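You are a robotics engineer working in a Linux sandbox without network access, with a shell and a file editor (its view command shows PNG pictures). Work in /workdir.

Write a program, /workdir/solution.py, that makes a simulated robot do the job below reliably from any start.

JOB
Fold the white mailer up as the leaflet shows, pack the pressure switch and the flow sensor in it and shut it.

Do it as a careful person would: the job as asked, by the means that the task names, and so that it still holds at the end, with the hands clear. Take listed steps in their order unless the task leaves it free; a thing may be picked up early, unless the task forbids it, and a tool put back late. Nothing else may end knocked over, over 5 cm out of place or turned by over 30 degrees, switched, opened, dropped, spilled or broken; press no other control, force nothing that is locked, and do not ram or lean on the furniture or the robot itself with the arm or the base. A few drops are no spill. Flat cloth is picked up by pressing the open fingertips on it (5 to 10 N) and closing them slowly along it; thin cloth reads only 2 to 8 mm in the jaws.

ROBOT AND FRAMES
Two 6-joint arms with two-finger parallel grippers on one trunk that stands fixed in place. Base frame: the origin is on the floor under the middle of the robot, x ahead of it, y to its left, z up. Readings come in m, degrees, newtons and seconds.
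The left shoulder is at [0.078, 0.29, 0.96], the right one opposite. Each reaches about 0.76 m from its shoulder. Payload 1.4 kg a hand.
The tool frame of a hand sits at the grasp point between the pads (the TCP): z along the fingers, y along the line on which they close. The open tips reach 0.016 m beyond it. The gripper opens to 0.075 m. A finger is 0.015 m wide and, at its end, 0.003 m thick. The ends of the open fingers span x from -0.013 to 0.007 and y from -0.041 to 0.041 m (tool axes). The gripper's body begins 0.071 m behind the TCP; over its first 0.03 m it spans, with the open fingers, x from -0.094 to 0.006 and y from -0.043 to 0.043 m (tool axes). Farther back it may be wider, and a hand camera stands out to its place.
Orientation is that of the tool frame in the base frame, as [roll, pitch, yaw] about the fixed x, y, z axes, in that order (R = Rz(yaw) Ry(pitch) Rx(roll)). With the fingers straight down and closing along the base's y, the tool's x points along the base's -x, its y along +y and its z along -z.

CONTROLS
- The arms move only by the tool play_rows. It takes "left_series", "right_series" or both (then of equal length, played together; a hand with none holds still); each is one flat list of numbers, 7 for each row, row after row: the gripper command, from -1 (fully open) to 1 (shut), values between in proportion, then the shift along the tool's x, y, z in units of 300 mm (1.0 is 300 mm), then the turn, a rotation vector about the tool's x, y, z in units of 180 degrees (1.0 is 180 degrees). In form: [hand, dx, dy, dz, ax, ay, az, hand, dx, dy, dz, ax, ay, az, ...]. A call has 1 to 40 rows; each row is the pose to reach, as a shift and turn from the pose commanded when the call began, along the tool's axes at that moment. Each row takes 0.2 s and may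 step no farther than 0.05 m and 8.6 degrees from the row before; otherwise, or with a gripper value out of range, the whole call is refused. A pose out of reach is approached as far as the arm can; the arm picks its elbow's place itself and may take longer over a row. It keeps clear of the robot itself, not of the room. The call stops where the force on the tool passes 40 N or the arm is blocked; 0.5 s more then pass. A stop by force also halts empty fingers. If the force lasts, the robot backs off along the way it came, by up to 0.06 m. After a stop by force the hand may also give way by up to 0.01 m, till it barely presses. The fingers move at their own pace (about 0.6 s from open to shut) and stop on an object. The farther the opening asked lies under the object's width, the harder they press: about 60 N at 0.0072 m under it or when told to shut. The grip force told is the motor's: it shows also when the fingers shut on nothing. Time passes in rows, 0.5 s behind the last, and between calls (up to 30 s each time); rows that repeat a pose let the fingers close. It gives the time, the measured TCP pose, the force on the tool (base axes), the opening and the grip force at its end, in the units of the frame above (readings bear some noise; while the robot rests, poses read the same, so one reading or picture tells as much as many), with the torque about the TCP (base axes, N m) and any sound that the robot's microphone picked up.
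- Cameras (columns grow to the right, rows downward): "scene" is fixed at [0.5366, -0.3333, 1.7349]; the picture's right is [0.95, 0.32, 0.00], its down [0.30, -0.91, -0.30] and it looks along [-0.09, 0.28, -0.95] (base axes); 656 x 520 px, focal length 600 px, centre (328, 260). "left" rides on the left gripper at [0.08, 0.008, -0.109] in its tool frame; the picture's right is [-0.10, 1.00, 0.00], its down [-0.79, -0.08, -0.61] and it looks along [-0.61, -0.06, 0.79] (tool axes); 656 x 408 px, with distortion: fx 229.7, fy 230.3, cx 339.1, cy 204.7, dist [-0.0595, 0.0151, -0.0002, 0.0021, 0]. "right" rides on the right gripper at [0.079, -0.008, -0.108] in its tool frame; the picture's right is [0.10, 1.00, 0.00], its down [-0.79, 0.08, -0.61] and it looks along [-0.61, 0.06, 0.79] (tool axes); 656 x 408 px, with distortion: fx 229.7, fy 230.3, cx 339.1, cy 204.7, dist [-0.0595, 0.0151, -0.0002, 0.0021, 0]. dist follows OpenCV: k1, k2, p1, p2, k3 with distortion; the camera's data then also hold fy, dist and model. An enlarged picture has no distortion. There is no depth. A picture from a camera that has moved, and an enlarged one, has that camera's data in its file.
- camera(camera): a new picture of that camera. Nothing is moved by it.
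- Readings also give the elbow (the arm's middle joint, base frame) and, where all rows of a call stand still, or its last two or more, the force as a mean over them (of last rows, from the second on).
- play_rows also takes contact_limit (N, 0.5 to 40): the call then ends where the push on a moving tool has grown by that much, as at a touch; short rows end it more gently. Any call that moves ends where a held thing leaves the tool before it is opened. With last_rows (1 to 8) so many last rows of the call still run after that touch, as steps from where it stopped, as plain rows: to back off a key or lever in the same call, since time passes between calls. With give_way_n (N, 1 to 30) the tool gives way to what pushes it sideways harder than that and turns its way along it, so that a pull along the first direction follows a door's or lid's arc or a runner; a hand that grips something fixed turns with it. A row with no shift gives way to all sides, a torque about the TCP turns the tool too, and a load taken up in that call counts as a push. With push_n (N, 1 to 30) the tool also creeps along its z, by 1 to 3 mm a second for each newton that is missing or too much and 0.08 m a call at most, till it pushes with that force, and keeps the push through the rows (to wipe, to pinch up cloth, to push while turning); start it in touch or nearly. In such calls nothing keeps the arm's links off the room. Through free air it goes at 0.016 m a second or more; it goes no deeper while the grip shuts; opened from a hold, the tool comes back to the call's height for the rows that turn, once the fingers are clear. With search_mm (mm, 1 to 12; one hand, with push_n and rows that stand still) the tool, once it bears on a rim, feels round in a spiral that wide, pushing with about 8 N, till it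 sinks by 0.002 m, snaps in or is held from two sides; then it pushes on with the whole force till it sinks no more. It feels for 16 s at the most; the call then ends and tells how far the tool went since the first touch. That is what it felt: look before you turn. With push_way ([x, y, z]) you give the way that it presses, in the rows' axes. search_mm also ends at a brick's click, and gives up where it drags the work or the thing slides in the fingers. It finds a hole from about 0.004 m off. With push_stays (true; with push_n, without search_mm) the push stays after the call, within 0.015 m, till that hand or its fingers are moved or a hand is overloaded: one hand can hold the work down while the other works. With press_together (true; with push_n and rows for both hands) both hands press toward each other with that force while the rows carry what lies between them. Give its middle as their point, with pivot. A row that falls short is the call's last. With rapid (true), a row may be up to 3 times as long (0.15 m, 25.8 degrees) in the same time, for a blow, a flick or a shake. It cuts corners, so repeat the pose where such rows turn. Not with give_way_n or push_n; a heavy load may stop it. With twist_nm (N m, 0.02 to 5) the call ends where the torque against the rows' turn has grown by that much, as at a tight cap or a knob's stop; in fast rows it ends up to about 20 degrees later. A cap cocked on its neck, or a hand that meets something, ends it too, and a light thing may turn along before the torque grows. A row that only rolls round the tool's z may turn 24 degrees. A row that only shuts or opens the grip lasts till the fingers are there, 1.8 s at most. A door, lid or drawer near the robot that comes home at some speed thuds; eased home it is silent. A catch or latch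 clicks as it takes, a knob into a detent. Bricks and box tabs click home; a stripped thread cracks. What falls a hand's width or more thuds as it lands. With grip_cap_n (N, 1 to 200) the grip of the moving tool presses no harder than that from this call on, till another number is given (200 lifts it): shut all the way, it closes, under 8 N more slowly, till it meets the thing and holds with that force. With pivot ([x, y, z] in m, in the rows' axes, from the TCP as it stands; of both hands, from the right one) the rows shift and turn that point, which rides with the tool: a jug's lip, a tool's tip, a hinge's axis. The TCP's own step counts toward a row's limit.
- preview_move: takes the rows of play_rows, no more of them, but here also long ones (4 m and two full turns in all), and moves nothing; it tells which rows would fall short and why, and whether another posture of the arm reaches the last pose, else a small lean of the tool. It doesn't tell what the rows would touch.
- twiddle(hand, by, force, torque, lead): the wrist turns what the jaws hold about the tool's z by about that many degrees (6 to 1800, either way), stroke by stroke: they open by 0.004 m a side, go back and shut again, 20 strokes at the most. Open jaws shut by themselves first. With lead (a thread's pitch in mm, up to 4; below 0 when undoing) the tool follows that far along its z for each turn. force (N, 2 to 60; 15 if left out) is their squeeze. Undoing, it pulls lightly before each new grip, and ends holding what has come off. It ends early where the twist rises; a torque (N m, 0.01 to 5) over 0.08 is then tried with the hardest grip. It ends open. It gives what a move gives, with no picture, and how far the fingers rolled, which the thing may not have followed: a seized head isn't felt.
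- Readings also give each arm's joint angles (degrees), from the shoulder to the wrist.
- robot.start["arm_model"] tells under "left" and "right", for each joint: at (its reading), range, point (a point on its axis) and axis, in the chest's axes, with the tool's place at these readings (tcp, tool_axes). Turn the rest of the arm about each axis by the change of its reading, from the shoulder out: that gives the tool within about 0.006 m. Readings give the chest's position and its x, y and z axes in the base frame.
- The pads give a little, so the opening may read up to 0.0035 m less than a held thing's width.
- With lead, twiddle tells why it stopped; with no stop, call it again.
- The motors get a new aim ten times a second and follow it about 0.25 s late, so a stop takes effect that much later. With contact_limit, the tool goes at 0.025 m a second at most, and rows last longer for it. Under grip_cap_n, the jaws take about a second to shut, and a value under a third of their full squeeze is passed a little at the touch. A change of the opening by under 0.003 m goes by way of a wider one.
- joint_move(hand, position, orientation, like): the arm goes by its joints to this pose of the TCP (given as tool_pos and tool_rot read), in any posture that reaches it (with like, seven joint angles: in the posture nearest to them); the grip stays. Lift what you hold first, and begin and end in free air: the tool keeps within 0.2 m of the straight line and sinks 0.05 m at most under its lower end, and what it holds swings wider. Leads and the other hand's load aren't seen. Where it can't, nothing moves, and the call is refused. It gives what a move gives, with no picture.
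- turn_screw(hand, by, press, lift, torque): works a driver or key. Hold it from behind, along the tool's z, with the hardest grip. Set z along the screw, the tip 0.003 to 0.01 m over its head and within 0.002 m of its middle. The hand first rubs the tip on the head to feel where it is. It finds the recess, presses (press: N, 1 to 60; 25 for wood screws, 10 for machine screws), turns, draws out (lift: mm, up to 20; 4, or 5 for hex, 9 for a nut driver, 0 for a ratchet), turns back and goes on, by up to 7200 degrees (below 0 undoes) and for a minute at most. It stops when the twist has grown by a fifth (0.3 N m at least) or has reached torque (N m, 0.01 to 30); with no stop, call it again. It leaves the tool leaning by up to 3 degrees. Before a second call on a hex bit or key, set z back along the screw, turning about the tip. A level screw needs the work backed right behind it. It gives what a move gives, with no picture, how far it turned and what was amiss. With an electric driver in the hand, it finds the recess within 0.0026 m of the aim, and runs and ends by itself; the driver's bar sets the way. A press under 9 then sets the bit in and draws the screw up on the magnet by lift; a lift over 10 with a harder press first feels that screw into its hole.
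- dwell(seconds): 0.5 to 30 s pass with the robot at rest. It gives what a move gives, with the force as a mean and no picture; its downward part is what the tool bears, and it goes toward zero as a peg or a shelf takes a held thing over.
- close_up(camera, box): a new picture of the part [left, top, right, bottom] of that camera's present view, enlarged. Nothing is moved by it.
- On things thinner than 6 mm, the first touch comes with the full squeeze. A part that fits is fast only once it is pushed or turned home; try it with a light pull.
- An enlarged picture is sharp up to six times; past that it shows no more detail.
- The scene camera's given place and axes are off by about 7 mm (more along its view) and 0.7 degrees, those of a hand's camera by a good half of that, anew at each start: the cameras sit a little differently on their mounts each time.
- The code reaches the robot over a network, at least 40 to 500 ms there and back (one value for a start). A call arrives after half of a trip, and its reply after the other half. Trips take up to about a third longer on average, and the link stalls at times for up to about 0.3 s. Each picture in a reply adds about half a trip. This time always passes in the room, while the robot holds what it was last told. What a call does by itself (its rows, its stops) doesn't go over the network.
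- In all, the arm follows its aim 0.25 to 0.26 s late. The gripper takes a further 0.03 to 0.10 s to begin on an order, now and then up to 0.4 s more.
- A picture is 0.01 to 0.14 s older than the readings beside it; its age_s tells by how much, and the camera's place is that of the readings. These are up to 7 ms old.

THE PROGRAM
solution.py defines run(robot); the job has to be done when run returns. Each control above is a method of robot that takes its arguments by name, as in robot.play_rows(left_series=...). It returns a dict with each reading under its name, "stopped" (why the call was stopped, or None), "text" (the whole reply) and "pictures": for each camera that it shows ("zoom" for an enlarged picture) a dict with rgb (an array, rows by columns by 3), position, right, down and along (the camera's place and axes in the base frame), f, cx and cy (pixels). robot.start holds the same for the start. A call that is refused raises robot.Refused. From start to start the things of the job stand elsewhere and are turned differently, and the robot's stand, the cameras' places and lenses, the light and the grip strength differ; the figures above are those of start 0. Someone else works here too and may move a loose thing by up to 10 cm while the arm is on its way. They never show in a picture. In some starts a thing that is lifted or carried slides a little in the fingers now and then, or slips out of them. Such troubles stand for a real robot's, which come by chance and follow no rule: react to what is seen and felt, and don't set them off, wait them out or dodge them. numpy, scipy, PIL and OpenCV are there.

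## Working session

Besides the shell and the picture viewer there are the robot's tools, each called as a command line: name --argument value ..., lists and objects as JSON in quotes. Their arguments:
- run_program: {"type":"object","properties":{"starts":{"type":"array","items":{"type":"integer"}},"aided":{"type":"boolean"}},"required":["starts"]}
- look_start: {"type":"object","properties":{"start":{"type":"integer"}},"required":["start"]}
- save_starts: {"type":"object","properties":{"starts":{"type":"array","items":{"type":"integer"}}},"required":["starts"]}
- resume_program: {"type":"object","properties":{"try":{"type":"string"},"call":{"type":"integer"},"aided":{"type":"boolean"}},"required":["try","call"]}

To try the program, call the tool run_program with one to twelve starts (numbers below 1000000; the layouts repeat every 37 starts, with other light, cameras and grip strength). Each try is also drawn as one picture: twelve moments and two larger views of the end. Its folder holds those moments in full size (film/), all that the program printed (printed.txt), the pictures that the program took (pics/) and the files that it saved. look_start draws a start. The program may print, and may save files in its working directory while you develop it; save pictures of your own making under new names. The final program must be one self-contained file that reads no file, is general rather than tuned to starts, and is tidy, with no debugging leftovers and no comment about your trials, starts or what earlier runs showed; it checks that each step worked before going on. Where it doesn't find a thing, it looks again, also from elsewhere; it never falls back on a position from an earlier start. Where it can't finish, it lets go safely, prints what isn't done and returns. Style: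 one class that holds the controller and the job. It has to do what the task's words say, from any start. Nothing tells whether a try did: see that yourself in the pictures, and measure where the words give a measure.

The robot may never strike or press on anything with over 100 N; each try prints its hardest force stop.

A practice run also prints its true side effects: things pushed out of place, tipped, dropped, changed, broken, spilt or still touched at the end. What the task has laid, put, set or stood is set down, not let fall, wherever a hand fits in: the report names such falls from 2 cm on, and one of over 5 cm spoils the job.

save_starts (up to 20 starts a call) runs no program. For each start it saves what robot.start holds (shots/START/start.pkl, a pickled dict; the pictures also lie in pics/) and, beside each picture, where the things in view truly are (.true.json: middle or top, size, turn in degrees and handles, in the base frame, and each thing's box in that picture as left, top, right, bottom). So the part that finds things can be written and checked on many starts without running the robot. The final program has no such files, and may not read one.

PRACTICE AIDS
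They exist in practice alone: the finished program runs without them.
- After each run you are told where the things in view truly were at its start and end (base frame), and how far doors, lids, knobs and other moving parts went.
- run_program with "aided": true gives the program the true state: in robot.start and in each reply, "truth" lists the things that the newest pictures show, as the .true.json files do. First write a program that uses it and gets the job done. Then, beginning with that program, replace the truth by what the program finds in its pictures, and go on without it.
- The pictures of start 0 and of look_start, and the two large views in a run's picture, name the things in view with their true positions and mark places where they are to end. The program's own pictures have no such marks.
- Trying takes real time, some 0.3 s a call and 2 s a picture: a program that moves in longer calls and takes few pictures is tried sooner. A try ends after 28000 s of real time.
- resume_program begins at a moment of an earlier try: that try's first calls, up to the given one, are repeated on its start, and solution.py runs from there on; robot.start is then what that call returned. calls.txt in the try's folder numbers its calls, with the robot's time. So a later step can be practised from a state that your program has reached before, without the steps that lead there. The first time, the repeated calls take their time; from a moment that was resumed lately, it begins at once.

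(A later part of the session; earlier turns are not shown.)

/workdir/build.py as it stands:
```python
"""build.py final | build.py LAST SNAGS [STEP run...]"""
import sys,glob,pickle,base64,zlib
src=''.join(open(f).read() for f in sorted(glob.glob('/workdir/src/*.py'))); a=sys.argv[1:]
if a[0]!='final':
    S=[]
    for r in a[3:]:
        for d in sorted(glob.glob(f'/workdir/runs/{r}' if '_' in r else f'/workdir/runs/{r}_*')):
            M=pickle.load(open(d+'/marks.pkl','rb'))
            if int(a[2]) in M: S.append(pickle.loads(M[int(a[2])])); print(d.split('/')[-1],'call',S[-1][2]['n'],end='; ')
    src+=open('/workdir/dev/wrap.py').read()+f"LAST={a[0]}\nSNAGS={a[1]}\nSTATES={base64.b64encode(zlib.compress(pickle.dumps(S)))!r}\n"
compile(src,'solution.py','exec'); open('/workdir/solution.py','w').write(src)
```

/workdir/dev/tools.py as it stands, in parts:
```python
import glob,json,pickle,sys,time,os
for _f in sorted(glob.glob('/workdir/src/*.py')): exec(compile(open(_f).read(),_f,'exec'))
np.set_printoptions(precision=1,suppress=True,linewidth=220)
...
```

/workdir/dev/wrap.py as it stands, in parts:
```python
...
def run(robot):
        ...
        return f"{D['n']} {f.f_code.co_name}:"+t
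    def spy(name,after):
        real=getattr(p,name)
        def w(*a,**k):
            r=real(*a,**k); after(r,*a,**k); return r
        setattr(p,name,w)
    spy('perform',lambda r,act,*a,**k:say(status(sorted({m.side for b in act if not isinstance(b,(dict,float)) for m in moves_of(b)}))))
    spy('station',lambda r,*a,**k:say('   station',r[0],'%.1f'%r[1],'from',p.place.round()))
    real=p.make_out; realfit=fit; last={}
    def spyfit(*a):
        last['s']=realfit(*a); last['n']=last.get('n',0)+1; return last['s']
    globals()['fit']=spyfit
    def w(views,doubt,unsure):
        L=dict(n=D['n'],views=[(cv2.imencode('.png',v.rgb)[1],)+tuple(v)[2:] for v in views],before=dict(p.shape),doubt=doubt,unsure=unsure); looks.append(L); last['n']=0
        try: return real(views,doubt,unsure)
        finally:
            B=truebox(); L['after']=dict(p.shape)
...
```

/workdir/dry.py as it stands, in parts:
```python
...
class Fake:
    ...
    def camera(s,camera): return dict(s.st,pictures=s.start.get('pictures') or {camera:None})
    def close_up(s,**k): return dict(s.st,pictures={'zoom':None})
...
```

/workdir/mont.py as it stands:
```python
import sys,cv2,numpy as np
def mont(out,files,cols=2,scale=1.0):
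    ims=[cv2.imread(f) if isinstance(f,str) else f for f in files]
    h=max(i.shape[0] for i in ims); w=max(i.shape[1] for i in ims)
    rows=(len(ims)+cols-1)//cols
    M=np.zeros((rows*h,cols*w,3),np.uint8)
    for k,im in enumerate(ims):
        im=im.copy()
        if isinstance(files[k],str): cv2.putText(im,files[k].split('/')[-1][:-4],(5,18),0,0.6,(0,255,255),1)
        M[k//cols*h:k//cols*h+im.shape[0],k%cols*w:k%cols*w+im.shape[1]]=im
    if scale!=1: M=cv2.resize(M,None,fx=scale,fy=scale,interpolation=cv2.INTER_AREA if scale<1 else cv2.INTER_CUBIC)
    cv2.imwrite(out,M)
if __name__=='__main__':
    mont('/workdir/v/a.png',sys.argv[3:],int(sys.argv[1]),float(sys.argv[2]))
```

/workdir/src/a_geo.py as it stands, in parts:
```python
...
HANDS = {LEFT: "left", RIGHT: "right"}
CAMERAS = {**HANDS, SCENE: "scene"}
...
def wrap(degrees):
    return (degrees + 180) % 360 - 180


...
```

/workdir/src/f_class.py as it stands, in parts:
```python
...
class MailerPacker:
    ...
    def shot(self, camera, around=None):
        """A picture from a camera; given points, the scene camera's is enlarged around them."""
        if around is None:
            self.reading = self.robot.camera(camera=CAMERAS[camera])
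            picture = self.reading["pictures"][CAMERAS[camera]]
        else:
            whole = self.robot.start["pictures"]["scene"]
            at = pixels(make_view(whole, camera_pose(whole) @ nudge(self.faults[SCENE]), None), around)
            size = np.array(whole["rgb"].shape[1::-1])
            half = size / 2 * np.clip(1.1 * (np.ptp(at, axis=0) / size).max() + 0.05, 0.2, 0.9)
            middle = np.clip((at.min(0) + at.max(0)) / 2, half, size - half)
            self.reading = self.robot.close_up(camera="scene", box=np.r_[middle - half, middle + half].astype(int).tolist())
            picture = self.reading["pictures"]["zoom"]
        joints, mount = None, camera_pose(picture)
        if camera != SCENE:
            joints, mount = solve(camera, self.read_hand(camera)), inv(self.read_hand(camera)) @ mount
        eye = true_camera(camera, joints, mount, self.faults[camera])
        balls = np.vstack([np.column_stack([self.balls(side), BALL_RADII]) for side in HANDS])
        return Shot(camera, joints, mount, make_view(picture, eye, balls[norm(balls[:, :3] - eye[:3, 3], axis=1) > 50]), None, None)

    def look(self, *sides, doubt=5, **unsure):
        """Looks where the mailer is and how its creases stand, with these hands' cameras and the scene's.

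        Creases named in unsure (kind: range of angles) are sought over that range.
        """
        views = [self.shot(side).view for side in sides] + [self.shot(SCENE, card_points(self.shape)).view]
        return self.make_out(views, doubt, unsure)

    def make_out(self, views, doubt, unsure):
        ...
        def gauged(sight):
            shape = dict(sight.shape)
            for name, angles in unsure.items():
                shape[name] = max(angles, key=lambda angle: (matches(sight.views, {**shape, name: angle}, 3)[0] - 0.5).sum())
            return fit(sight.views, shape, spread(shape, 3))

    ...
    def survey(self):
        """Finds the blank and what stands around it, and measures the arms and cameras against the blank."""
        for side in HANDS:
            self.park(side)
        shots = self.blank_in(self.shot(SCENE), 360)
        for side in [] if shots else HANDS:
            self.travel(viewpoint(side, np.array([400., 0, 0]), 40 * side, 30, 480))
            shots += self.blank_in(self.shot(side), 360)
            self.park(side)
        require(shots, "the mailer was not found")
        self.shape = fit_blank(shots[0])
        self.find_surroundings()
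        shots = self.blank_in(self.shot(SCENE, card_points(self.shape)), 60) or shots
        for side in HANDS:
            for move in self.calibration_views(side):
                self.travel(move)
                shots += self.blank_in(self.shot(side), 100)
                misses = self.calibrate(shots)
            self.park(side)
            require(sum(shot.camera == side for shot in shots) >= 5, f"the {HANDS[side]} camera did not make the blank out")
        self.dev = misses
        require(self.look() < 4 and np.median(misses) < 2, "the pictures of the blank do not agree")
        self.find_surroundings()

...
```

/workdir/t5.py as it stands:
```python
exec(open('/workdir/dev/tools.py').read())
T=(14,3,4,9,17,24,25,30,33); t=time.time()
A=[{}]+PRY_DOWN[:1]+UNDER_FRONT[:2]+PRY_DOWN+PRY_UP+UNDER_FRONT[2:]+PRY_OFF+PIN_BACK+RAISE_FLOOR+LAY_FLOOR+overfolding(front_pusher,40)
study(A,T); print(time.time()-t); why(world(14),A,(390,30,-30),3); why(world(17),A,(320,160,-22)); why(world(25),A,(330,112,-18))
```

View /workdir/start0/pics/000_scene.png

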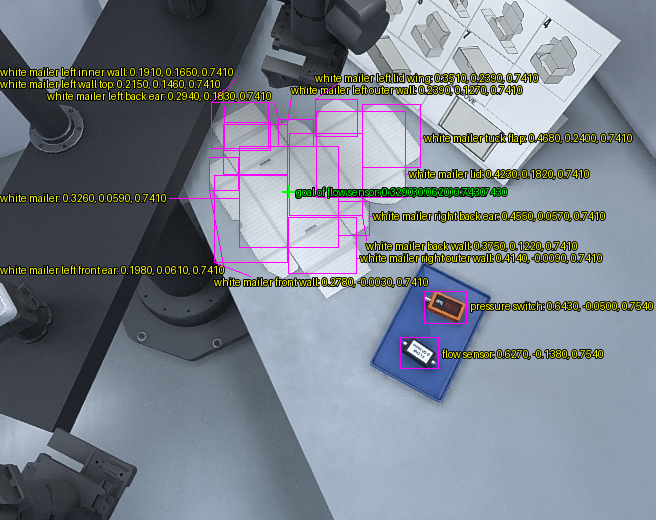

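```bash
cd /workdir && cat exp/lib1.py; for i in 12 13 14 15 16 17 18 19 20 22_lidclose; do echo "--- e$i"; cat exp/e$i.py; done
```

```text
DRY=False
STIFF=np.array([330,330,330,15,16,11.])
def dT(x): return pose(x[:3],Rot.from_rotvec(x[3:6]).as_matrix())
CAL_SIGMA=np.r_[.3,.3,.3,3,3,3,[3]*3,[.3]*3,[15]*3]
def true_fk(K,p,q):
    T,pt,a=K.chain(q); c=tf(T,[-0.044,0,-0.095]); g=np.zeros(6)
    for j,ms in ((3,((0.47,pt[4]),(0.4,pt[5]),(0.7,c))),(4,((0.4,pt[5]),(0.7,c)))):
        r=sum(m*(x-pt[j]) for m,x in ms); g[j]=-9.81*(r[1]*a[j][0]-r[0]*a[j][1])
    R=rot('y',-1.2)
    return pose(pt[0]-R@pt[0]+p[12:15]*1e-3,R)@K.fk(q+p[:6]+[0,1.2,0,0,0,0]+g*[0,0,0,.48,1.25,0])
def true_ik(K,p,G,q):
    N=G
    for _ in range(4):
        q,e=K.ik(N,q); T=true_fk(K,p,q); F=K.fk(q)
        if np.abs(T-G).max()<3e-5: break
        N=pose(F[:3,3]+G[:3,3]-T[:3,3],G[:3,:3]@T[:3,:3].T@F[:3,:3])
    return q,e
def unit(v): v=np.array(v,float); return v/np.linalg.norm(v)
def aim(z,x):
    z=unit(z); x=unit(np.array(x)-z*(z@x)); return np.c_[x,np.cross(z,x),z]
def lean(d,deg): return unit(np.r_[d[:2],0])*np.sin(np.radians(deg))+[0,0,-np.cos(np.radians(deg))]
class Cell(Bot):
    """poses in true coordinates; points in box mm, height above the table"""
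    def __init__(s,robot,model,cal,B,state=None):
        Bot.__init__(s,robot); s.kin={h:Kin(model[h],np.array([0,0,.96])) for h in s.cmd}; s.cal=cal; s.setB(B); s.out=open('out.txt','w')
        s.pt={h:np.array([0,0,16.]) for h in s.cmd}
        s.F={h:np.zeros(3) for h in s.cmd}
        s.goal={h:true_fk(s.kin[h],cal[h],s.kin[h].ik(s.cmd[h],s.q(h))[0]) for h in s.cmd}
        if state: s.cmd,s.grip,s.n,(s.goal,s.F,s.pt,s.B,s.ang)=state
    def note(s,kind,r,tag=None):
        if r.get('stopped'): s.last=r; s.cmd={h:s.meas(h) for h in s.cmd}
        Bot.note(s,kind,r,tag); s.log[-1]['st']=(dict(s.goal),dict(s.F),dict(s.pt),s.B.copy(),dict(s.__dict__.get('ang',{})))
    def setB(s,B): s.B=B.copy(); s.B[2,3]=0.74
    def say(s,*a): print(*a,file=s.out,flush=True)
    def true(s,h): return true_fk(s.kin[h],s.cal[h],s.kin[h].ik(s.meas(h),s.q(h))[0])
    def at(s,h,p,R=None,pt=None):
        if pt is not None: s.pt[h]=np.array(pt,float)
        R=s.__dict__.setdefault('lastR',{}).get(h,s.goal[h][:3,:3]) if R is None else s.B[:3,:3]@R
        s.__dict__.setdefault('lastR',{})[h]=R
        return pose(tf(s.B,np.array(p)/1e3)-R@s.pt[h]/1e3,R)
    def tip(s,h,T=None): return tf(inv(s.B)@(s.true(h) if T is None else T),s.pt[h]/1e3)*1e3
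    def rows(s,h,goals,step=0.02,turn=7):
        out=[]; A=s.goal[h]; g=s.grip[h]; K=s.kin[h]; q=s.q(h)
        for G in goals if isinstance(goals,list) else [goals]:
            F0=s.F[h]=np.r_[s.F[h],0,0,0][:6]
            if isinstance(G,tuple):
                for x in G[1:]:
                    if np.isscalar(x): g=x/1e3
                    else: s.F[h]=(np.r_[x,0,0,0][:6].reshape(2,3)@s.B[:3,:3].T).ravel()
                G=G[0]
            n=int(max(1,np.ceil(np.linalg.norm(s.F[h]-F0)/4),np.ceil(np.linalg.norm(G[:3,3]-A[:3,3])/step),np.ceil(np.degrees(np.linalg.norm(rv(A[:3,:3].T@G[:3,:3])))/turn)))
            P=pose(s.pt[h]/1e3,np.eye(3))
            for i in range(n):
                q,e=true_ik(K,s.cal[h],blend(A@P,G@P,(i+1)/n)@inv(P),q)
                T,pt,ax=K.chain(q); F=F0+(s.F[h]-F0)*(i+1)/n
                out.append((K.fk(q+np.degrees((np.cross(ax,tf(T,s.pt[h]/1e3)-pt)@F[:3]+ax@F[3:])/STIFF)),g))
                if e>1e-3:
                    s.say('UNREACH',h,q,e*1e3)
                    if not DRY: raise SystemExit
            A=G
        s.goal[h]=A; A=s.cmd[h]; fine=[]
        for T,g in out:
            n=int(max(1,np.ceil(np.linalg.norm(T[:3,3]-A[:3,3])/.048),np.ceil(np.degrees(np.linalg.norm(rv(A[:3,:3].T@T[:3,:3])))/8.4)))
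            fine+=[(blend(A,T,(i+1)/n),g) for i in range(n)]; A=T
        return fine
    def force(s,h):
        K=s.kin[h]; q=K.ik(s.meas(h),s.q(h))[0]; qc=K.ik(s.cmd[h],q)[0]; T,pt,ax=K.chain(q); w=np.array([1,1,1,10,10,10.])
        return s.B[:3,:3].T@np.linalg.lstsq(np.cross(ax,tf(T,s.pt[h]/1e3)-pt)*w[:,None],np.radians(qc-q)*STIFF*w,rcond=None)[0]
    def mv(s,tag='',left=None,right=None,step=0.02,turn=7,**kw):
        g={h:v for h,v in (('left',left),('right',right)) if v is not None}
        R={h:s.rows(h,v,step,turn) for h,v in g.items()}; K={h:[(s.cmd[h],s.grip[h])] for h in s.cmd}; r=s.play(R,tag,**kw)
        if r['stopped'] and 'row 1 ' in r['stopped'] and 'left the tool' in r['stopped']: s.say('(again)'); r=s.play({**K,**R},tag,**kw)
        s.report(tag,g); return r
    def jmv(s,tag='',**g):
        rows={}
        for h,G in g.items():
            G,gr=G if isinstance(G,tuple) else (G,None)
            if isinstance(G,str): q=np.array(PARK[h],float); G=true_fk(s.kin[h],s.cal[h],q)
            else:
                q,e=min((true_ik(s.kin[h],s.cal[h],G,SEED[:5]+[k]) for k in (0,-90,90)),key=lambda r:r[1])
                if e>1e-3: s.say('UNREACH',h,q,e*1e3); raise SystemExit
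            rows[h]=jpath(s,h,q,None if gr is None else gr/1e3); s.goal[h]=G; s.F[h]=np.zeros(3)
        s.play(rows,tag); s.report(tag,g)
    def state(s): return true_state(s.log[-1]['reply'].get('truth') or [])
    def report(s,tag,hs):
        s.lastR={}
        r=s.last; B,ang,th=s.state(); t=f'{s.n} {tag}:'
        for h in hs: t+=f" {h[0].upper()} c{s.tip(h,s.goal[h]).round().astype(int)} t{s.tip(h)} F{s.force(h)} o{r[h+'_opening']*1e3:.0f}"
        if B is not None:
            m=th['white mailer']; d=(tf(inv(s.B),m['centre'])*1e3).round().astype(int); key=(tuple(d),m['yaw'],m['tilt'])
            if key!=getattr(s,'key',None): t+=f" box{d} {m['yaw']:.0f} {m['tilt']}"
            s.key=key
        old=s.__dict__.setdefault('ang',{})
        t+=' |'+''.join(f' {k}={v:.0f}' for k,v in sorted(ang.items()) if abs(v-old.get(k,0))>=1); old.update({k:v for k,v in ang.items() if abs(v-old.get(k,0))>=1})
        for k in r:
            if 'reach' in k or 'sound' in k or 'heard' in k: t+=f' {k}:{r[k]}'
        if r['stopped']: t+=' STOP'
        import re; s.say(re.sub(r'\[ +','[',re.sub(' +',' ',t)))
        if r['stopped'] or 'reach' in t: raise SystemExit
    def snap(s,sc,p=(0,30,30),r=0.2):
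        X=tf(s.B,np.array(p)/1e3); c=project(sc,X); w=r*sc['f']/((X-sc['position'])@sc['along'])
        s.zoom('scene',[max(0,c[0]-w),max(0,c[1]-w*.79),min(656,c[0]+w),min(520,c[1]+w*.79)]); s.report('snap',[])

def seg(a,b,r,n): return [np.r_[np.array(a)+(np.array(b)-a)*t,r] for t in np.linspace(0,1,n)]
TOOL={'tip':seg([0,0,10],[0,0,-20],8,3),'web':seg([-15,0,-20],[-75,0,-62],14,5)+seg([-15,0,-50],[-40,0,-50],22,2),
 'body':sum((seg([x,-33,-79],[x,33,-79],10,5) for x in (-86,-65,-44,-24,-4)),[]),'motor':seg([-44,0,-110],[-44,0,-170],30,4),'cam':seg([-20,0,-126],[70,0,-126],7,6)+[[86,0,-122,18]]}
def balls(K,q):
    T,pt,ax=K.chain(q); out=[];nm=[]
    for k,v in TOOL.items():
        v=np.array(v,float)/1e3; out+=list(np.c_[tf(T,v[:,:3]),v[:,3]]); nm+=[k]*len(v)
    c=pt[4]+ax[4]*((pt[5]-pt[4])@ax[4]); d=unit(pt[4]-c)
    for k,v in (('m5',seg(c+d*.03,c+d*.075,.03,3)),('l4',seg(c+d*.05,pt[3],.03,3)),('m4',seg(pt[3]-ax[3]*.015,pt[3]+ax[3]*.015,.035,2)),('fore',seg(pt[3],pt[2],.035,8)),('upper',seg(pt[1]*.5+pt[2]*.5,pt[2],.04,4))): out+=v; nm+=[k]*len(v)
    return np.array(out),nm
c=lambda a:np.cos(np.radians(a)); sn=lambda a:np.sin(np.radians(a)); Z=np.array([0,0,1.])
def slide(b,x,y,yaw,pts={'left':(-115,0),'right':(115,0)},ln=8,back=0):
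    for _ in range(3):
        a=(yaw-np.degrees(np.arctan2(b.B[1,0],b.B[0,0]))+180)%360-180; d=b.B[:3,:3].T@(np.array([x,y,.74])-b.B[:3,3])*1e3
        if abs(a)<6 and np.linalg.norm(d)<15: return
        B0=b.B; sg={'left':1,'right':-1}
        def P(h,t,z,F=0):
            p=lambda t:d*t+rot('z',a*t)@np.r_[pts[h],z]
            G=b.at(h,p(t),rot('z',a*t)@aim(lean([sg[h],0],ln),[sg[h]*back,-1,0]),pt=(0,0,16))
            return (G,0,-F*Z+0.55*F*unit(p(t+.01)-p(t))*(0<t<1))
        b.jmv('over',**{h:P(h,0,50)[:2] for h in pts})
        b.mv('down',**{h:[P(h,0,6),P(h,0,3,13)] for h in pts})
        b.mv('drag',**{h:[P(h,t,3,13) for t in np.r_[np.linspace(0,.999,13)[1:],.999,1]] for h in pts})
        b.mv('up',**{h:[P(h,1,4),P(h,1,70)] for h in pts})
        b.cam('scene'); b.setB(true_state(b.truth)[0] if not DRY else pose(tf(B0,d/1e3),rot('z',a)@B0[:3,:3]))
    raise SystemExit
def dwell(b,t): b.note('dwell',b.r.dwell(seconds=t)); b.report('dwell',[])
def pick(b,h,name,E,d,r,O,g,N,top=26):
    E=np.array(E,float); d=np.array(d,float); sg=-np.sign(O[:,1]@d); H=lambda *a,**k:b.at(h,*a,**k)
    b.say('---',name,g,N)
    b.mv('down',**{h:[(H(E-7*d+12*Z,O,pt=(0,sg*g/2,16)),g,[0,0,0]),H(E-7*d+5*Z),H(E-6*d+1.5*Z)]})
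    b.mv('in',**{h:[(H(E+Z),N*d*.5-2*Z),(H(E+d+Z),N*d-3*Z)]},step=.002)
    for A in ((2,8),range(14,top+1,6)):
        b.mv('arc',**{h:[(H(E+d*(r-(r-2)*c(a))+Z*(1+r*sn(a))),N*(d*c(a)-Z*sn(a))) for a in A]},step=.003)
    ok=DRY or b.ang.get(name,0)>8
    if not ok: b.mv('off',**{h:[(H(E+d*(r-(r+10)*c(top))+Z*(r+10)*sn(top)),[0,0,0]),H(E-10*d+12*Z)]})
    return ok
def fix(b):
    if not DRY: b.setB(b.state()[0])
def peek(b,h,w=55):
    b.zoom(h,[(345 if h=='right' else 333)-w,188-w*.62,(345 if h=='right' else 333)+w,188+w*.62]); b.report('peek',[])
def about(p,ax,a): R=rot(ax,a); p=np.array(p)/1e3; return pose(p-R@p,R)
def on(b,h,panel,ang,p,z,x,M=np.eye(4),o=0):
    F=frames(M@pose([0,0,.0015],np.eye(3)),ang)[panel]
    return b.at(h,tf(F,np.r_[p,o]/1e3)*1e3,F[:3,:3]@aim(np.r_[z,0],np.r_[x,0]),pt=(0,0,16))
HN={-1:'left',1:'right'}
def holdpose(b,s,r=30,a=85,M=np.eye(4),sl=35,U=45): return on(b,HN[s],'front',{'front':a},(s*(U+(r-30)*np.tan(np.radians(sl))),-51.5-r),(-s*sn(sl),c(sl)),(s,0),M)
def ears(b,s,fa=85,ba=78):
    h=HN[s]; O=aim(lean([-s,0.15],45),[s,0,0]); k='_l' if s<0 else '_r'
    def P(f,a,r=36,o=5,up=0):
        F=frames(pose([0,0,.0015],np.eye(3)),{'front':fa,'back':ba,'fear'+k:a,'bear'+k:a})[('fear' if f<0 else 'bear')+k]
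        return b.at(h,tf(F,np.array([s*(80+r),f*(51.5+20),-o])/1e3)*1e3+up*Z,O,pt=(0,0,16))
    b.jmv('over',**{h:(P(1,0,75,18,40),0)})
    b.mv('down',**{h:[P(1,0,70,18),P(1,0,38,18)]})
    for A in ((0,20,40,60),(80,100,120),(135,150,160)): b.mv('bear',**{h:[P(1,a) for a in A]})
    b.mv('out',**{h:[P(1,a,36,8) for a in (120,90,60)]+[P(-1,60,60,8,45),P(-1,0,50,14,45),P(-1,0,36,12)]})
    for A in ((0,20,40,60),(80,100,120),(135,145,155)): b.mv('fear',**{h:[P(-1,a) for a in A]})
    b.mv('out',**{h:[P(-1,a,36,8) for a in (120,90,60)]+[P(-1,60,60,8,45)]})
def sidepose(b,s,u,z,lam,g,v=-3,sl=30,F=None):
    O=rot('y',s*lam)@aim(lean([0,1],sl),[0,-1,0]); ctr=np.array([s*(u+g/2*c(lam)),v,z-g/2*sn(lam)])
    return (b.at(HN[s],ctr,O,pt=(0,0,16)),g)+(() if F is None else ([s*F[0],0,F[1]],))
def rollpose(b,s,ph,rho=33,N=2.5):
    u=80-rho*sn(ph)+4.85*c(ph); z=56.6+rho*c(ph)+4.85*sn(ph); lam=np.interp(ph,[0,45,90,135,170],[55,50,30,10,0])
    return sidepose(b,s,u,z,lam,max(0,(np.interp(ph,[0,30,120,170],[85,89,88,85.5])-u)/c(lam)),F=(-N*c(ph)*(ph<90),-N*sn(ph)))
def sidewall(b,s,holdpose=holdpose):
    h=HN[s]; o=HN[-s]; S=lambda *a,**k:sidepose(b,s,*a,**k)
    b.jmv('out',**{h:S(215,60,55,0)})
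    b.mv('tilt',**{o:[(holdpose(b,-s),[0,0,0]),holdpose(b,-s,M=about([-s*83,0,0],'y',-s*9))],h:[S(215,30,55,0),S(212,12,55,0)]}); b.cam(h)
    b.mv('in',**{h:[S(178,12,55,0),S(178,30,55,0)]},step=.01)
    b.mv('set',**{o:[holdpose(b,-s),(holdpose(b,-s),[0,0,-12])]})
    for A in ((25,35),(45,55),(65,75),(82,88)): b.mv('up',**{h:[S(83.3+r*c(a),1.5+r*sn(a),55,0,F=(-sn(a),c(a))) for a in A for r in [np.interp(a,[20,60],[97,90])]]})
    b.cam(h)
    for A in ((15,30,45),(60,75),(90,105),(120,135),(150,),(165,),(180,)): b.mv(f'roll{A[-1]}',**{h:[rollpose(b,s,a) for a in A]})
    b.cam(h)
def lidpose(b,s,d=0,a=88,M=np.eye(4),t=35): return on(b,HN[s],'lid',{'back':a},(s*(56+d*c(t)),160+d*sn(t)),(-s*c(t),-sn(t)),(0,-1),M)
def overfold(b,h,U,top=165,a0=65):
    O=aim(lean([-1,1],35),[1,-1,0])
    P=lambda a,r=44,o=5:b.at(h,np.array([U,-51.5-r*c(a)-o*sn(a),1.5+r*sn(a)-o*c(a)]),O,pt=(0,0,16))
    b.jmv('over',**{h:(P(a0,70,20),0)})
    b.mv('to',**{h:[P(a0,44,12)]})
    for A in ((a0,85,105),(120,135),(145,),(155,),(top,)): b.mv('over',**{h:[(P(a),3*np.array([0,sn(a),c(a)])) for a in A]})
    b.cam(h)
    b.mv('back',**{h:[(P(a),[0,0,0]) for a in (140,120,100,80)]+[P(75,70,15)]})
def ears(b,s,fa=85,ba=78):
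    h=HN[s]; k='_l' if s<0 else '_r'
    def P(f,a,r=None,o=7,up=0):
        F=frames(pose([0,0,.0015],np.eye(3)),{'front':fa,'back':ba,'fear'+k:a,'bear'+k:a})[('fear' if f<0 else 'bear')+k]
        tilt,yaw=(np.interp(a,[0,60],[24,10]),-a/10) if f>0 else (0,a/10)
        return b.at(h,tf(F,np.array([s*(80+(r or 27+a/10)),f*(51.5+24),-o])/1e3)*1e3+up*Z,rot('x',tilt)@rot('z',s*yaw)@aim(lean([-s,0],48),[s,0,0]),pt=(0,0,16))
    b.jmv('over',**{h:(P(1,0,75,20,30),0)})
    b.mv('down',**{h:[P(1,0,65,20),P(1,0,30,20)]})
    for A in ((0,20,40,60),(80,100,120),(135,150)): b.mv('bear',**{h:[P(1,a) for a in A]})
    b.mv('out',**{h:[P(1,a,40,9) for a in (120,90,60)]+[P(-1,60,60,8,45),P(-1,0,50,16,45),P(-1,0,30,16)]})
    for A in ((0,20,40,60),(80,100,120),(135,),(150,)): b.mv('fear',**{h:[P(-1,a) for a in A]})
    b.mv('out',**{h:[P(-1,a,40,9) for a in (120,90,60)]+[P(-1,60,60,8,45)]})
def ears(b,s,fa=85,ba=78,skip=0):
    h=HN[s]; k='_l' if s<0 else '_r'
    def P(f,a,r=None,o=6,up=0):
        F=frames(pose([0,0,.0015],np.eye(3)),{'front':fa,'back':ba,'fear'+k:a,'bear'+k:a})[('fear' if f<0 else 'bear')+k]
        tilt,yaw=(np.interp(a,[0,60],[24,10]),-a/10) if f>0 else (np.interp(a,[0,140],[25,-10]),0)
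        return b.at(h,tf(F,np.array([s*(80+(r or (27+a/10 if f>0 else 35+max(0,a-60)/14))),f*(51.5+(24 if f>0 else 18)),-o])/1e3)*1e3+up*Z,rot('x',tilt)@rot('z',s*yaw)@aim(lean([-s,0],48),[s,0,0]),pt=(0,0,16))
    if not skip:
        b.jmv('over',**{h:(P(1,0,75,20,30),0)})
        b.mv('down',**{h:[P(1,0,65,20),P(1,0,30,20)]})
        for A in ((0,20,40,60),(80,100,120),(135,150)): b.mv('bear',**{h:[P(1,a) for a in A]})
    b.mv('out',**{h:[P(1,a,40,9) for a in (120,90,60)]+[P(-1,60,60,8,45),P(-1,0,50,14,45),P(-1,0,35,14)]})
    for A in ((0,20),(40,60),(80,100,120),(135,),(150,)): b.mv('fear',**{h:[P(-1,a) for a in A]})
    b.mv('out',**{h:[P(-1,a,40,9) for a in (120,90,60)]+[P(-1,60,60,8,45)]})
    if not DRY and b.ang['fear'+k]<50: raise SystemExit
def flatear(b,s):
    h=HN[s]; O=aim(lean([-s,0],48),[s,0,0])
    P=lambda u,v,z,g:(b.at(h,[s*u,v-g/2,z],O,pt=(0,0,16)),g)
    b.mv('to',**{h:[P(125,-18,45,50),P(115,-18,24,50)]})
    b.mv('in',**{h:[P(70,-18,24,50),P(55,-22,24,46),P(47,-32,24,32)]},step=.01)
    b.mv('flat',**{h:[P(46,-40,24,18),P(46,-50,24,0),P(46,-50,24,0)]}); b.cam(h)
    b.mv('open',**{h:[P(46,-40,24,16),P(50,-25,24,32),P(75,-14,24,45),P(115,-14,45,50)]}); b.cam(h); b.report('look',[])
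def wallpose(b,s,M=np.eye(4)): return b.B@M@inv(b.B)@sidepose(b,s,80,28,0,0)[0]
def sidewall(b,s,holdpose):
    h=HN[s]; o=HN[-s]; S=lambda *a,**k:sidepose(b,s,*a,**k)
    b.jmv('out',**{h:S(215,60,55,0)})
    b.mv('tilt',**{o:[(holdpose(b,-s),[0,0,0]),holdpose(b,-s,M=about([-s*83,0,0],'y',-s*9))],h:[S(215,30,55,0),S(212,12,55,0)]})
    b.mv('in',**{h:[S(178,12,55,0),S(178,30,55,0)]},step=.01)
    b.mv('set',**{o:[holdpose(b,-s),(holdpose(b,-s),[0,0,-12])]})
    for A in ((25,35,45,55),(65,75,82,88)): b.mv('up',**{h:[S(83.3+r*c(a),1.5+r*sn(a),55,0,F=(-sn(a),c(a))) for a in A for r in [np.interp(a,[20,60],[97,90])]]})
    for A in ((15,30,45),(60,75,90,105),(120,135,150)): b.mv(f'roll{A[-1]}',**{h:[rollpose(b,s,a) for a in A]})
    b.mv('close',**{h:[S(68,31,5,17,F=(0,0)),S(80,29,6,0),S(80,29,6,0)]})
    for lam in (0,-6,-10,0): b.mv(f'rock{lam}',**{h:[S(80,29,lam,0,F=(0,-3))]*2})
def presstop(b,s):
    h=HN[s]; O=aim(lean([-s*.3,1],8),[s,0,0])
    P=lambda z,F=0:(b.at(h,[s*78,-15,z],O,pt=(0,0,16)),0,[0,0,-F])
    b.jmv('over',**{h:P(85)[:2]}); b.mv('press',**{h:[P(62),P(58,18),P(58,18)]}); b.mv('up',**{h:[P(60),P(85)]})
def wingpose(b,s,ang,u,n,g,t=22,v=146):
    """pushing finger's tip at u, n mm in front of the lid's middle plane"""
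    return (on(b,HN[s],'lid',ang,(s*u,v),(-s*c(t),-sn(t)),(0,-1),o=n-g/2),g)
def wing(b,s,ang):
    h=HN[s]; W=lambda *a,**k:wingpose(b,s,ang,*a,**k)
    b.jmv('beside',**{h:W(160,-22,0,v=165)})
    b.mv('behind',**{h:[W(140,-22,0),W(97,-22,0)]})
    b.mv('wing',**{h:[W(97,-5,0),W(98,10,0),W(92,22,45)]},step=.01)
    b.mv('wing',**{h:[W(75,27,45),W(58,24,42),W(50,15,30)]},step=.01)
    b.mv('flat',**{h:[W(50,9,18),W(50,1.5,0),W(50,1.5,0)]})
def wingoff(b,s,ang):
    W=lambda *a,**k:wingpose(b,s,ang,*a,**k)
    b.mv('off',**{HN[s]:[W(50,1.5,0)+([0,0,0],),W(50,10,18),W(56,24,38),W(80,30,45),W(140,30,45,v=165)]})
def tuckpose(b,s,ang,r,n,g,sl=40,U=5):
    return (on(b,HN[s],'lid',ang,(s*U,206.1+r),(-s*sn(sl),-c(sl)),(s,0),o=n-g/2),g)
def wingpose(b,s,ang,u,n,g,t=32,v=None):
    return (on(b,HN[s],'lid',ang,(s*u,v or 140+(u-56)*.35),(-s*c(t),-sn(t)),(0,-1),o=n-g/2),g)
def wing(b,s,ang):
    h=HN[s]; W=lambda *a,**k:wingpose(b,s,ang,*a,**k)
    b.jmv('beside',**{h:W(145,-20,0)})
    b.mv('behind',**{h:[W(97,-20,0)]})
    b.mv('wing',**{h:[W(97,-5,0),W(98,10,0),W(92,22,45)]},step=.01)
    b.mv('wing',**{h:[W(75,27,45),W(60,22,42),W(54,14,30)]},step=.01)
    b.mv('flat',**{h:[W(54,8,18),W(54,1.5,0),W(54,1.5,0)]})
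def wingoff(b,s,ang):
    W=lambda *a,**k:wingpose(b,s,ang,*a,**k)
    b.mv('off',**{HN[s]:[W(54,1.5,0)+([0,0,0],),W(55,9,18),W(62,14,26),W(80,14,26,v=160),W(125,10,26,v=185)]})
def corner(b,lid,a,ln,r=32,U=22,sl=20,gap=0,back=86,o=0):
    F=frames(pose([0,0,.0015],np.eye(3)),{'back':back,'lid':lid,'tuck':a})
    p=tf(F['tuck'],np.array([U,206.1+r,-1.5-o])/1e3)*1e3; R=rot('x',ln); n=R[:,1]
    k=F['lid'][:3,2]; q=tf(F['lid'],[0,.15,-.0015])*1e3; g=min(72,max(0,(q-p)@k/(n@k))+gap)
    return b.at('right',p+n*g/2,R@aim([-sn(sl),0,-c(sl)],[1,0,0]),pt=(0,0,16)),g

def pin(b,s):
    h=HN[s]; O=aim(lean([-s*.5,1],35),[0,-1,0])
    P=lambda z,F=0,v=20:(b.at(h,[s*max(0,z-30)*.3,v-max(0,z-30)*.4,z],O,pt=(0,0,16)),0,[0,0,-F])
    b.jmv('over',**{h:P(95)[:2]}); b.mv('pin',**{h:[P(30),P(7),P(3,18)]})
    return lambda:b.mv('unpin',**{h:[P(4),P(30),P(100)]})
def wing(b,s,ang):
    h=HN[s]; W=lambda *a,**k:wingpose(b,s,ang,*a,**k)
    b.jmv('beside',**{h:W(145,-20,0)})
    b.mv('behind',**{h:[W(101,-15,0)]})
    for A in ((0,20,40),(60,80),(100,120),(140,160)): b.mv('wing',**{h:[W(72+30*c(a)+2*sn(a),30*sn(a)-4*c(a)+6*(a<95)*(a>0),min(a*.9,30*sn(a)+32),v=np.interp(a,[90,160],[157,148]))+(2*np.array([-s*sn(a),-c(a),0])*(a<130),) for a in A]},step=.01)
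    b.mv('flat',**{h:[W(50,7,24,v=145),W(54,1.5,0),W(54,1.5,0)]})
--- e12
def job(b,L,R):
    OL=lambda l:aim(lean([1,0],l),[0,-1,0])
    O=lambda ly,lx:rot('y',ly)@rot('x',lx)@aim([0,0,-1],[0,-1,0])
    b.jmv('over',left=(L([-60,0,50],OL(45)),0),right=(R([60,0,50],O(8,0)),0)); b.cam('right')
    b.mv('hold',left=[L([-60,0,6]),(L([-60,0,3.5]),[0,0,-25])])
    for ly,lx,g in ((8,0,0),(0,0,10),(0,12,10)):
        b.say('--',ly,lx,g)
        b.mv('down',right=[(R([50,0,10],O(ly,lx)),g),R([50,0,6]),(R([50,0,3]),[0,0,-8])])
        for u in (60,70,82,95): b.mv('drag',right=R([u,0,3]),step=.004)
        b.mv('up',right=[(R([80,0,4]),[0,0,0]),R([75,0,20])])
    b.mv('up',left=[(L([-60,0,4]),[0,0,0]),L([-100,0,40])])
    b.mv('down',right=[(R([50,0,10],O(0,0)),g),R([50,0,6]),(R([50,0,3]),[0,0,-16])])
    for u in (60,70,82,95): b.mv('drag',right=R([u,0,3]),step=.004)
    b.mv('up',right=[(R([80,0,4]),[0,0,0]),R([75,0,20])])
--- e13
def job(b,L,R):
    fix(b); U=50
    def P(a,r,o=0,sl=20,ah=None):
        w=lambda a:np.array([0,-c(a),sn(a)]); n=np.array([0,sn(a),c(a)])
        return L(np.array([U,-51.5,1.5])+r*w(a)+o*n,aim(-w(ah or a)*c(sl)+[sn(sl),0,0],[-1,0,0]),pt=(0,0,16))
    Rm=b.B[:3,:3].T@P(30,50)[:3,:3]; lo=(0,-np.sign(Rm[2,1])*9,16)
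    b.mv('round',left=[(L([U,-120,40],Rm,pt=lo),18),L([U,-116,4])]); b.cam('left')
    b.mv('in',left=[L([U,-95,4])],step=.006); peek(b,'left')
    b.mv('lift',left=[P(28,45,7)])
    b.mv('pinch',left=[(P(30,45),0)]*3); peek(b,'left')
    for a in (45,60,80): b.mv('fold',left=[(P(a,46),[0,0,-3])])
    b.mv('back',left=[(P(a,46),[0,0,0]) for a in (60,42)])
    b.mv('deep',left=[(P(42,46),16),P(42,22)]); peek(b,'left')
    b.mv('pinch',left=[(P(42,22),0)]*3)
    for a in (60,80,100,120,135,145): b.mv('fold',left=[(P(a,22,sl=30),[0,0,-4])])
    b.cam('left'); dwell(b,5)
    b.mv('back',left=[(P(a,22,sl=30),[0,0,-2]) for a in (130,115,100,88)])
    b.mv('open',left=[(P(88,22,sl=30),30,[0,0,0]),P(88,90)])
    b.snap(SC)
--- e14
def job(b,L,R):
    fix(b)
    E=lambda a,M=np.eye(4),d=0,sl=48:on(b,'left','bear_l',{'back':a},(-97-d*sn(sl),84+d*c(sl)),(sn(sl),-c(sl)),(0,-1),M)
    T=lambda t,z=0:pose([0,0,z/1e3],np.eye(3))@about([0,-51.5,0],'x',t)
    W=lambda r,t=0,z=0:on(b,'right','front',{'front':84},(45,-51.5-r),(0,1),(-1,0),T(t,z))
    b.jmv('away',left=(L([-150,60,150],aim(lean([1,0],20),[-1,0,0])),70))
    b.jmv('over',right=(W(90),30))
    b.mv('pinch',right=[W(30),(W(30),0),W(30),W(30)])
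    b.mv('tilt',right=[W(30,t) for t in (15,30,50)])
    b.setB(pose([.44,.0,.74],rot('z',-42)))
    b.mv('carry',right=[W(30,50,3)]); b.cam('left'); b.snap(SC)
    t=30 if DRY else b.state()[2]['white mailer']['tilt']
    b.jmv('ear',left=E(0,T(t),50)); b.cam('left')
    b.mv('in',left=[E(0,T(t))]); b.cam('left')
    b.mv('pinch',left=[(E(0,T(t)),0)]*4)
    b.mv('off',right=[(W(30,50),40),W(30,50),W(95,50)])
    b.jmv('park',right='P')
    for a,tt in ((12,25),(30,15),(50,0),(70,0),(90,0),(120,0),(138,0)): b.mv('fold',left=[(E(a,T(tt)),[0,0,-3*(tt==0)])])
    b.snap(SC); dwell(b,5)
    b.mv('back',left=[(E(a),[0,0,-2]) for a in (125,110,95,86)])
    b.mv('open',left=[(E(86),30,[0,0,0]),E(86,d=70)])
    b.snap(SC)
--- e15
def job(b,L,R):
    E=lambda a,M=np.eye(4),d=0,sl=48:on(b,'left','bear_l',{'back':a},(-97-d*sn(sl),84+d*c(sl)),(sn(sl),-c(sl)),(0,-1),M)
    def test(tag,seq,t):
        b.mv('pinch',left=[(E(84),0)]*3)
        b.mv(tag,left=[(E(a),[0,0,-3]) for a in seq])
        if t: dwell(b,t)
        rel()
    def rel():
        b.mv('back',left=[(E(a),[0,0,-2]) for a in (125,110,95,84)]+[(E(84),36,[0,0,0])]*4)
    rel()
    test('quick',(100,120,140,140),0)
    test('long',(100,120,140,140),25)
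    test('cycle',(100,120,140,120,100,80,60,80)*2+(100,120,140,140),0)
    test('deep',(100,120,140,146,146),1)
--- e16
def job(b,L,R):
    fix(b)
    b.jmv('over',left=(lidpose(b,-1,85,77),40))
    b.mv('pinch',left=[lidpose(b,-1,0,77)]+[(lidpose(b,-1,0,77),0)]*3)
    b.setB(pose([.42,.04,.74],rot('z',-86)))
    b.mv('carry',left=[lidpose(b,-1,0,80),(lidpose(b,-1),[0,0,-10])]); b.snap(SC); fix(b)
    overfold(b,'right',22); b.snap(SC)
--- e17
def job(b,L,R):
    fix(b); flatear(b,1); b.mv('lean',left=[lidpose(b,-1,0,93)]); fix(b); sidewall(b,1,lambda *a,**k:lidpose(*a,a=93,**k))
    b.mv('shut',right=[sidepose(b,1,80,23,0,0)]*3,grip_cap_n=25)
    b.mv('open',right=[sidepose(b,1,72,23,0,30)]*3+[sidepose(b,1,72,80,0,30,v=-30)],grip_cap_n=200); b.cam('right'); b.snap(SC,(60,0,30),.1)
--- e18
def job(b,L,R):
    s=1; S=lambda *a,**k:sidepose(b,s,*a,**k)
    b.mv('shut',right=[S(80,27,0,0,F=(0,-4))]*3,grip_cap_n=200)
    for lam in (-6,-12,-18,0,-18,0,-18,0): b.mv(f'rock{lam}',right=[S(80,27,lam,0)]*2)
    b.cam('left'); b.report('look',[])
    b.mv('loose',right=[S(79,27,12,15)]*3)
    for lam in (12,0,-12,0): b.mv(f'rock{lam}',right=[S(80,27,lam,0)]*2)
    b.cam('left'); b.report('look',[])
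--- e19
def job(b,L,R):
    S=lambda *a,**k:sidepose(b,-1,*a,**k)
    b.mv('regrip',right=[sidepose(b,1,70,28,0,20,F=(0,0))]*2+[sidepose(b,1,70,30,0,20,v=14,sl=50)]+[sidepose(b,1,80,30,0,0,v=14,sl=50)]*2+[sidepose(b,1,80,30,0,0,v=14,sl=50,F=(0,-8))])
    b.mv('close',left=[S(66,31,-2,20,F=(0,0)),S(71,31,-2,10),S(71,31,-2,10)])
    for lam in (3,7,10,14,0,-4,-8,-12,0): b.mv(f'rock{lam}',left=[S(80,30,lam,0,F=(0,-2))]*2)
    b.mv('open',left=[S(65,29,0,30,F=(0,0))]*3+[S(65,80,0,30,v=-30)],right=[sidepose(b,1,65,30,0,30,v=14,sl=50,F=(0,0))]*3+[sidepose(b,1,65,80,0,30,v=-30,sl=50)]); b.cam('right'); b.snap(SC,(0,0,30),.15)
--- e20
def brace(F,at,hold,down): F=np.array(F,float); return np.r_[-F-down*Z,np.cross(np.array(at)-hold,-F)/1e3]
def job(b,L,R):
    fix(b); H=lambda s,l=0:(b.goal[HN[s]],0)
    C=lambda *a,**k:corner(b,*a,back=89,r=36,U=5,**k)
    b.mv('behind',right=[C(43,0,20,o=8,gap=20)])
    f=lambda a:np.interp(a,[0,25,75,120],[1,7,7,2])*np.array([0,-c(a*.85+42),-sn(a*.85+42)])
    for A in ((0,15),(30,),(45,),(60,),(75,),(90,),(105,),(125,)): b.mv('tuck',right=[C(43,a,20,gap=np.interp(a,[0,80],[20,0]))+(f(a),) for a in A],left=[H(-1)+(brace(f(a)*[0,.7,0],[5,-35,125],[-52,28,83],3),) for a in A],step=.01)
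    b.cam('right'); b.snap(SC,(0,30,80),.15)
    if not DRY and b.ang['tuck']<105: return
    wingoff(b,-1,{'back':89,'lid':43}); b.cam('left')
    for l in (55,65,76): b.mv('lower',right=[C(l,125,20+(l-43)*.7)+([0,0,-4],)])
    b.cam('left'); b.snap(SC,(0,30,80),.15)
--- e22_lidclose
def brace(F,at,hold,down): F=np.array(F,float); return np.r_[-F-down*Z,np.cross(np.array(at)-hold,-F)/1e3]
def job(b,L,R):
    C=lambda *a,**k:corner(b,*a,back=89,r=36,U=5,**k); G=inv(b.B)@b.goal['left']; b.setB(pose([.435,.015,.74],rot('z',-98))); G=b.B@G
    H=lambda l,d=0,n=0:b.B@about([0,52.4,56.6],'x',l-43)@inv(b.B)@G@pose([0,n/1e3,-d/1e3],np.eye(3))
    for l in (43,50,57,63,68): b.mv('lower',right=[C(l,113,20+(l-43)*.6,gap=3)+([0,3,-2],)],left=[(H(l),brace([0,3,0],[5,-35,90],[-52,20,75],2))])
    b.cam('right'); b.cam('left')
    def P(l,ln,g,r=68,F=4):
        Q=rot('x',ln); return (R(np.array([5,52.4-r*sn(l-1),58+r*c(l-1)])-Q[:,1]*g/2,Q@aim([-sn(20),0,-c(20)],[1,0,0])),g,[0,0,-F])
    b.mv('free',right=[P(69,30,44),P(69,15,50),P(69,5,55)],left=[(H(68),[0,0,0])]); b.cam('right')
    sg=np.sign(H(68)[2,1])
    b.mv('off',left=[(H(68,0,sg*5),18),H(68,10,sg*6),H(66,50,sg*7)]); b.cam('left')
    for l,F in ((78,5),(85,6),(90,8),(92,14)): b.mv('shut',right=[P(l,5,55,F=F)])
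    b.mv('up',right=[P(88,5,55,F=0),P(50,5,55,F=0)]); b.cam('right'); dwell(b,5); b.snap(SC,(0,30,80),.15)
```

```bash
cd /workdir && python3 - <<'E'
import re
def sub(f,a,b):
    s=open(f).read(); assert s.count(a)==1,(f,a,s.count(a)); open(f,'w').write(s.replace(a,b))
F='src/f_class.py'
sub(F,'''            self.reading = self.robot.camera(camera=CAMERAS[camera])
            picture = self.reading["pictures"][CAMERAS[camera]]
''','''            picture = self.robot.camera(camera=CAMERAS[camera])["pictures"][CAMERAS[camera]]
''')
sub(F,'''            self.reading = self.robot.close_up(camera="scene", box=np.r_[middle - half, middle + half].astype(int).tolist())
            picture = self.reading["pictures"]["zoom"]
''','''            picture = self.robot.close_up(camera="scene", box=np.r_[middle - half, middle + half].astype(int).tolist())["pictures"]["zoom"]
''')
sub(F,'''    def look(self, *sides, doubt=5, **unsure):''','''    def look(self, *sides, doubt=5, unsure=()):''')
sub(F,'''Creases named in unsure (kind: range of angles) are sought over that range.''','''The creases named in unsure are sought over their whole range.''')
sub(F,'''            for name, angles in unsure.items():
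                shape[name] = max(angles, key''','''            for name in unsure:
                shape[name] = max(range(0, 135, 5), key''')
sub(F,'''        self.dev = misses
''','')
sub('dev/tools.py',"for _f in sorted(glob.glob('/workdir/src/*.py')): exec(compile(open(_f).read(),_f,'exec'))","open('/tmp/all.py','w').write(''.join(open(f).read() for f in sorted(glob.glob('/workdir/src/*.py')))); exec(compile(open('/tmp/all.py').read(),'/tmp/all.py','exec'))")
sub('dev/wrap.py',"    real=p.make_out;","    spy('calibrate',lambda r,shots:len(r)%4==1 and say('   cal',r.round(1),*[p.faults[s][[3,4,5,14]].round(1) for s in HANDS]))\n    real=p.make_out;")
open('dev/sub.py','w').write('''def sub(f,a,b):
    f=f if '/' in f else __import__('glob').glob(f'/workdir/src/{f}_*.py')[0]
    s=open(f).read(); assert s.count(a)==1,(f,a,s.count(a)); open(f,'w').write(s.replace(a,b))
def redef(f,name,text):
    """replace a def (function or method) by new text"""
    import re
    f=__import__('glob').glob(f'/workdir/src/{f}_*.py')[0]; s=open(f).read()
    m=re.search(r'^( *)def '+name+r'\\(.*\\n(?:\\n*\\1 .*\\n)*',s,re.M); assert m,name
    open(f,'w').write(s[:m.start()]+text.lstrip('\\n')+(s[m.end():] if text else s[m.end():].lstrip('\\n')))
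''')
E
python3 t5.py; python3 build.py 0 0
```

```text
14:-0.6/0@380,4,-30  3:-0.6/0@370,40,-22  4:-0.6/0@330,160,-22  9:-0.6/0@350,196,-18  17:-0.6/0@310,160,-22  24:-0.6/0@400,-44,-38  25:-0.6/0@330,112,-18  30:-0.6/0@390,148,-34  33:-0.6/0@350,124,-2
16.836968898773193
(390, 30, -30) {'card': (2.1, 0), 'Rtable': (2.1, 3), 'arms': (-0.6, 31)}
(320, 160, -22) {'card': (0.3, 0), 'Rtray': (0.7, 15), 'Ltrunk': (0.4, 6), 'arms': (-0.6, 31)}
(330, 112, -18) {'card': (0.8, 0), 'Ltrunk': (1.2, 6), 'Rtray': (0.8, 15), 'arms': (-0.6, 31)}
```

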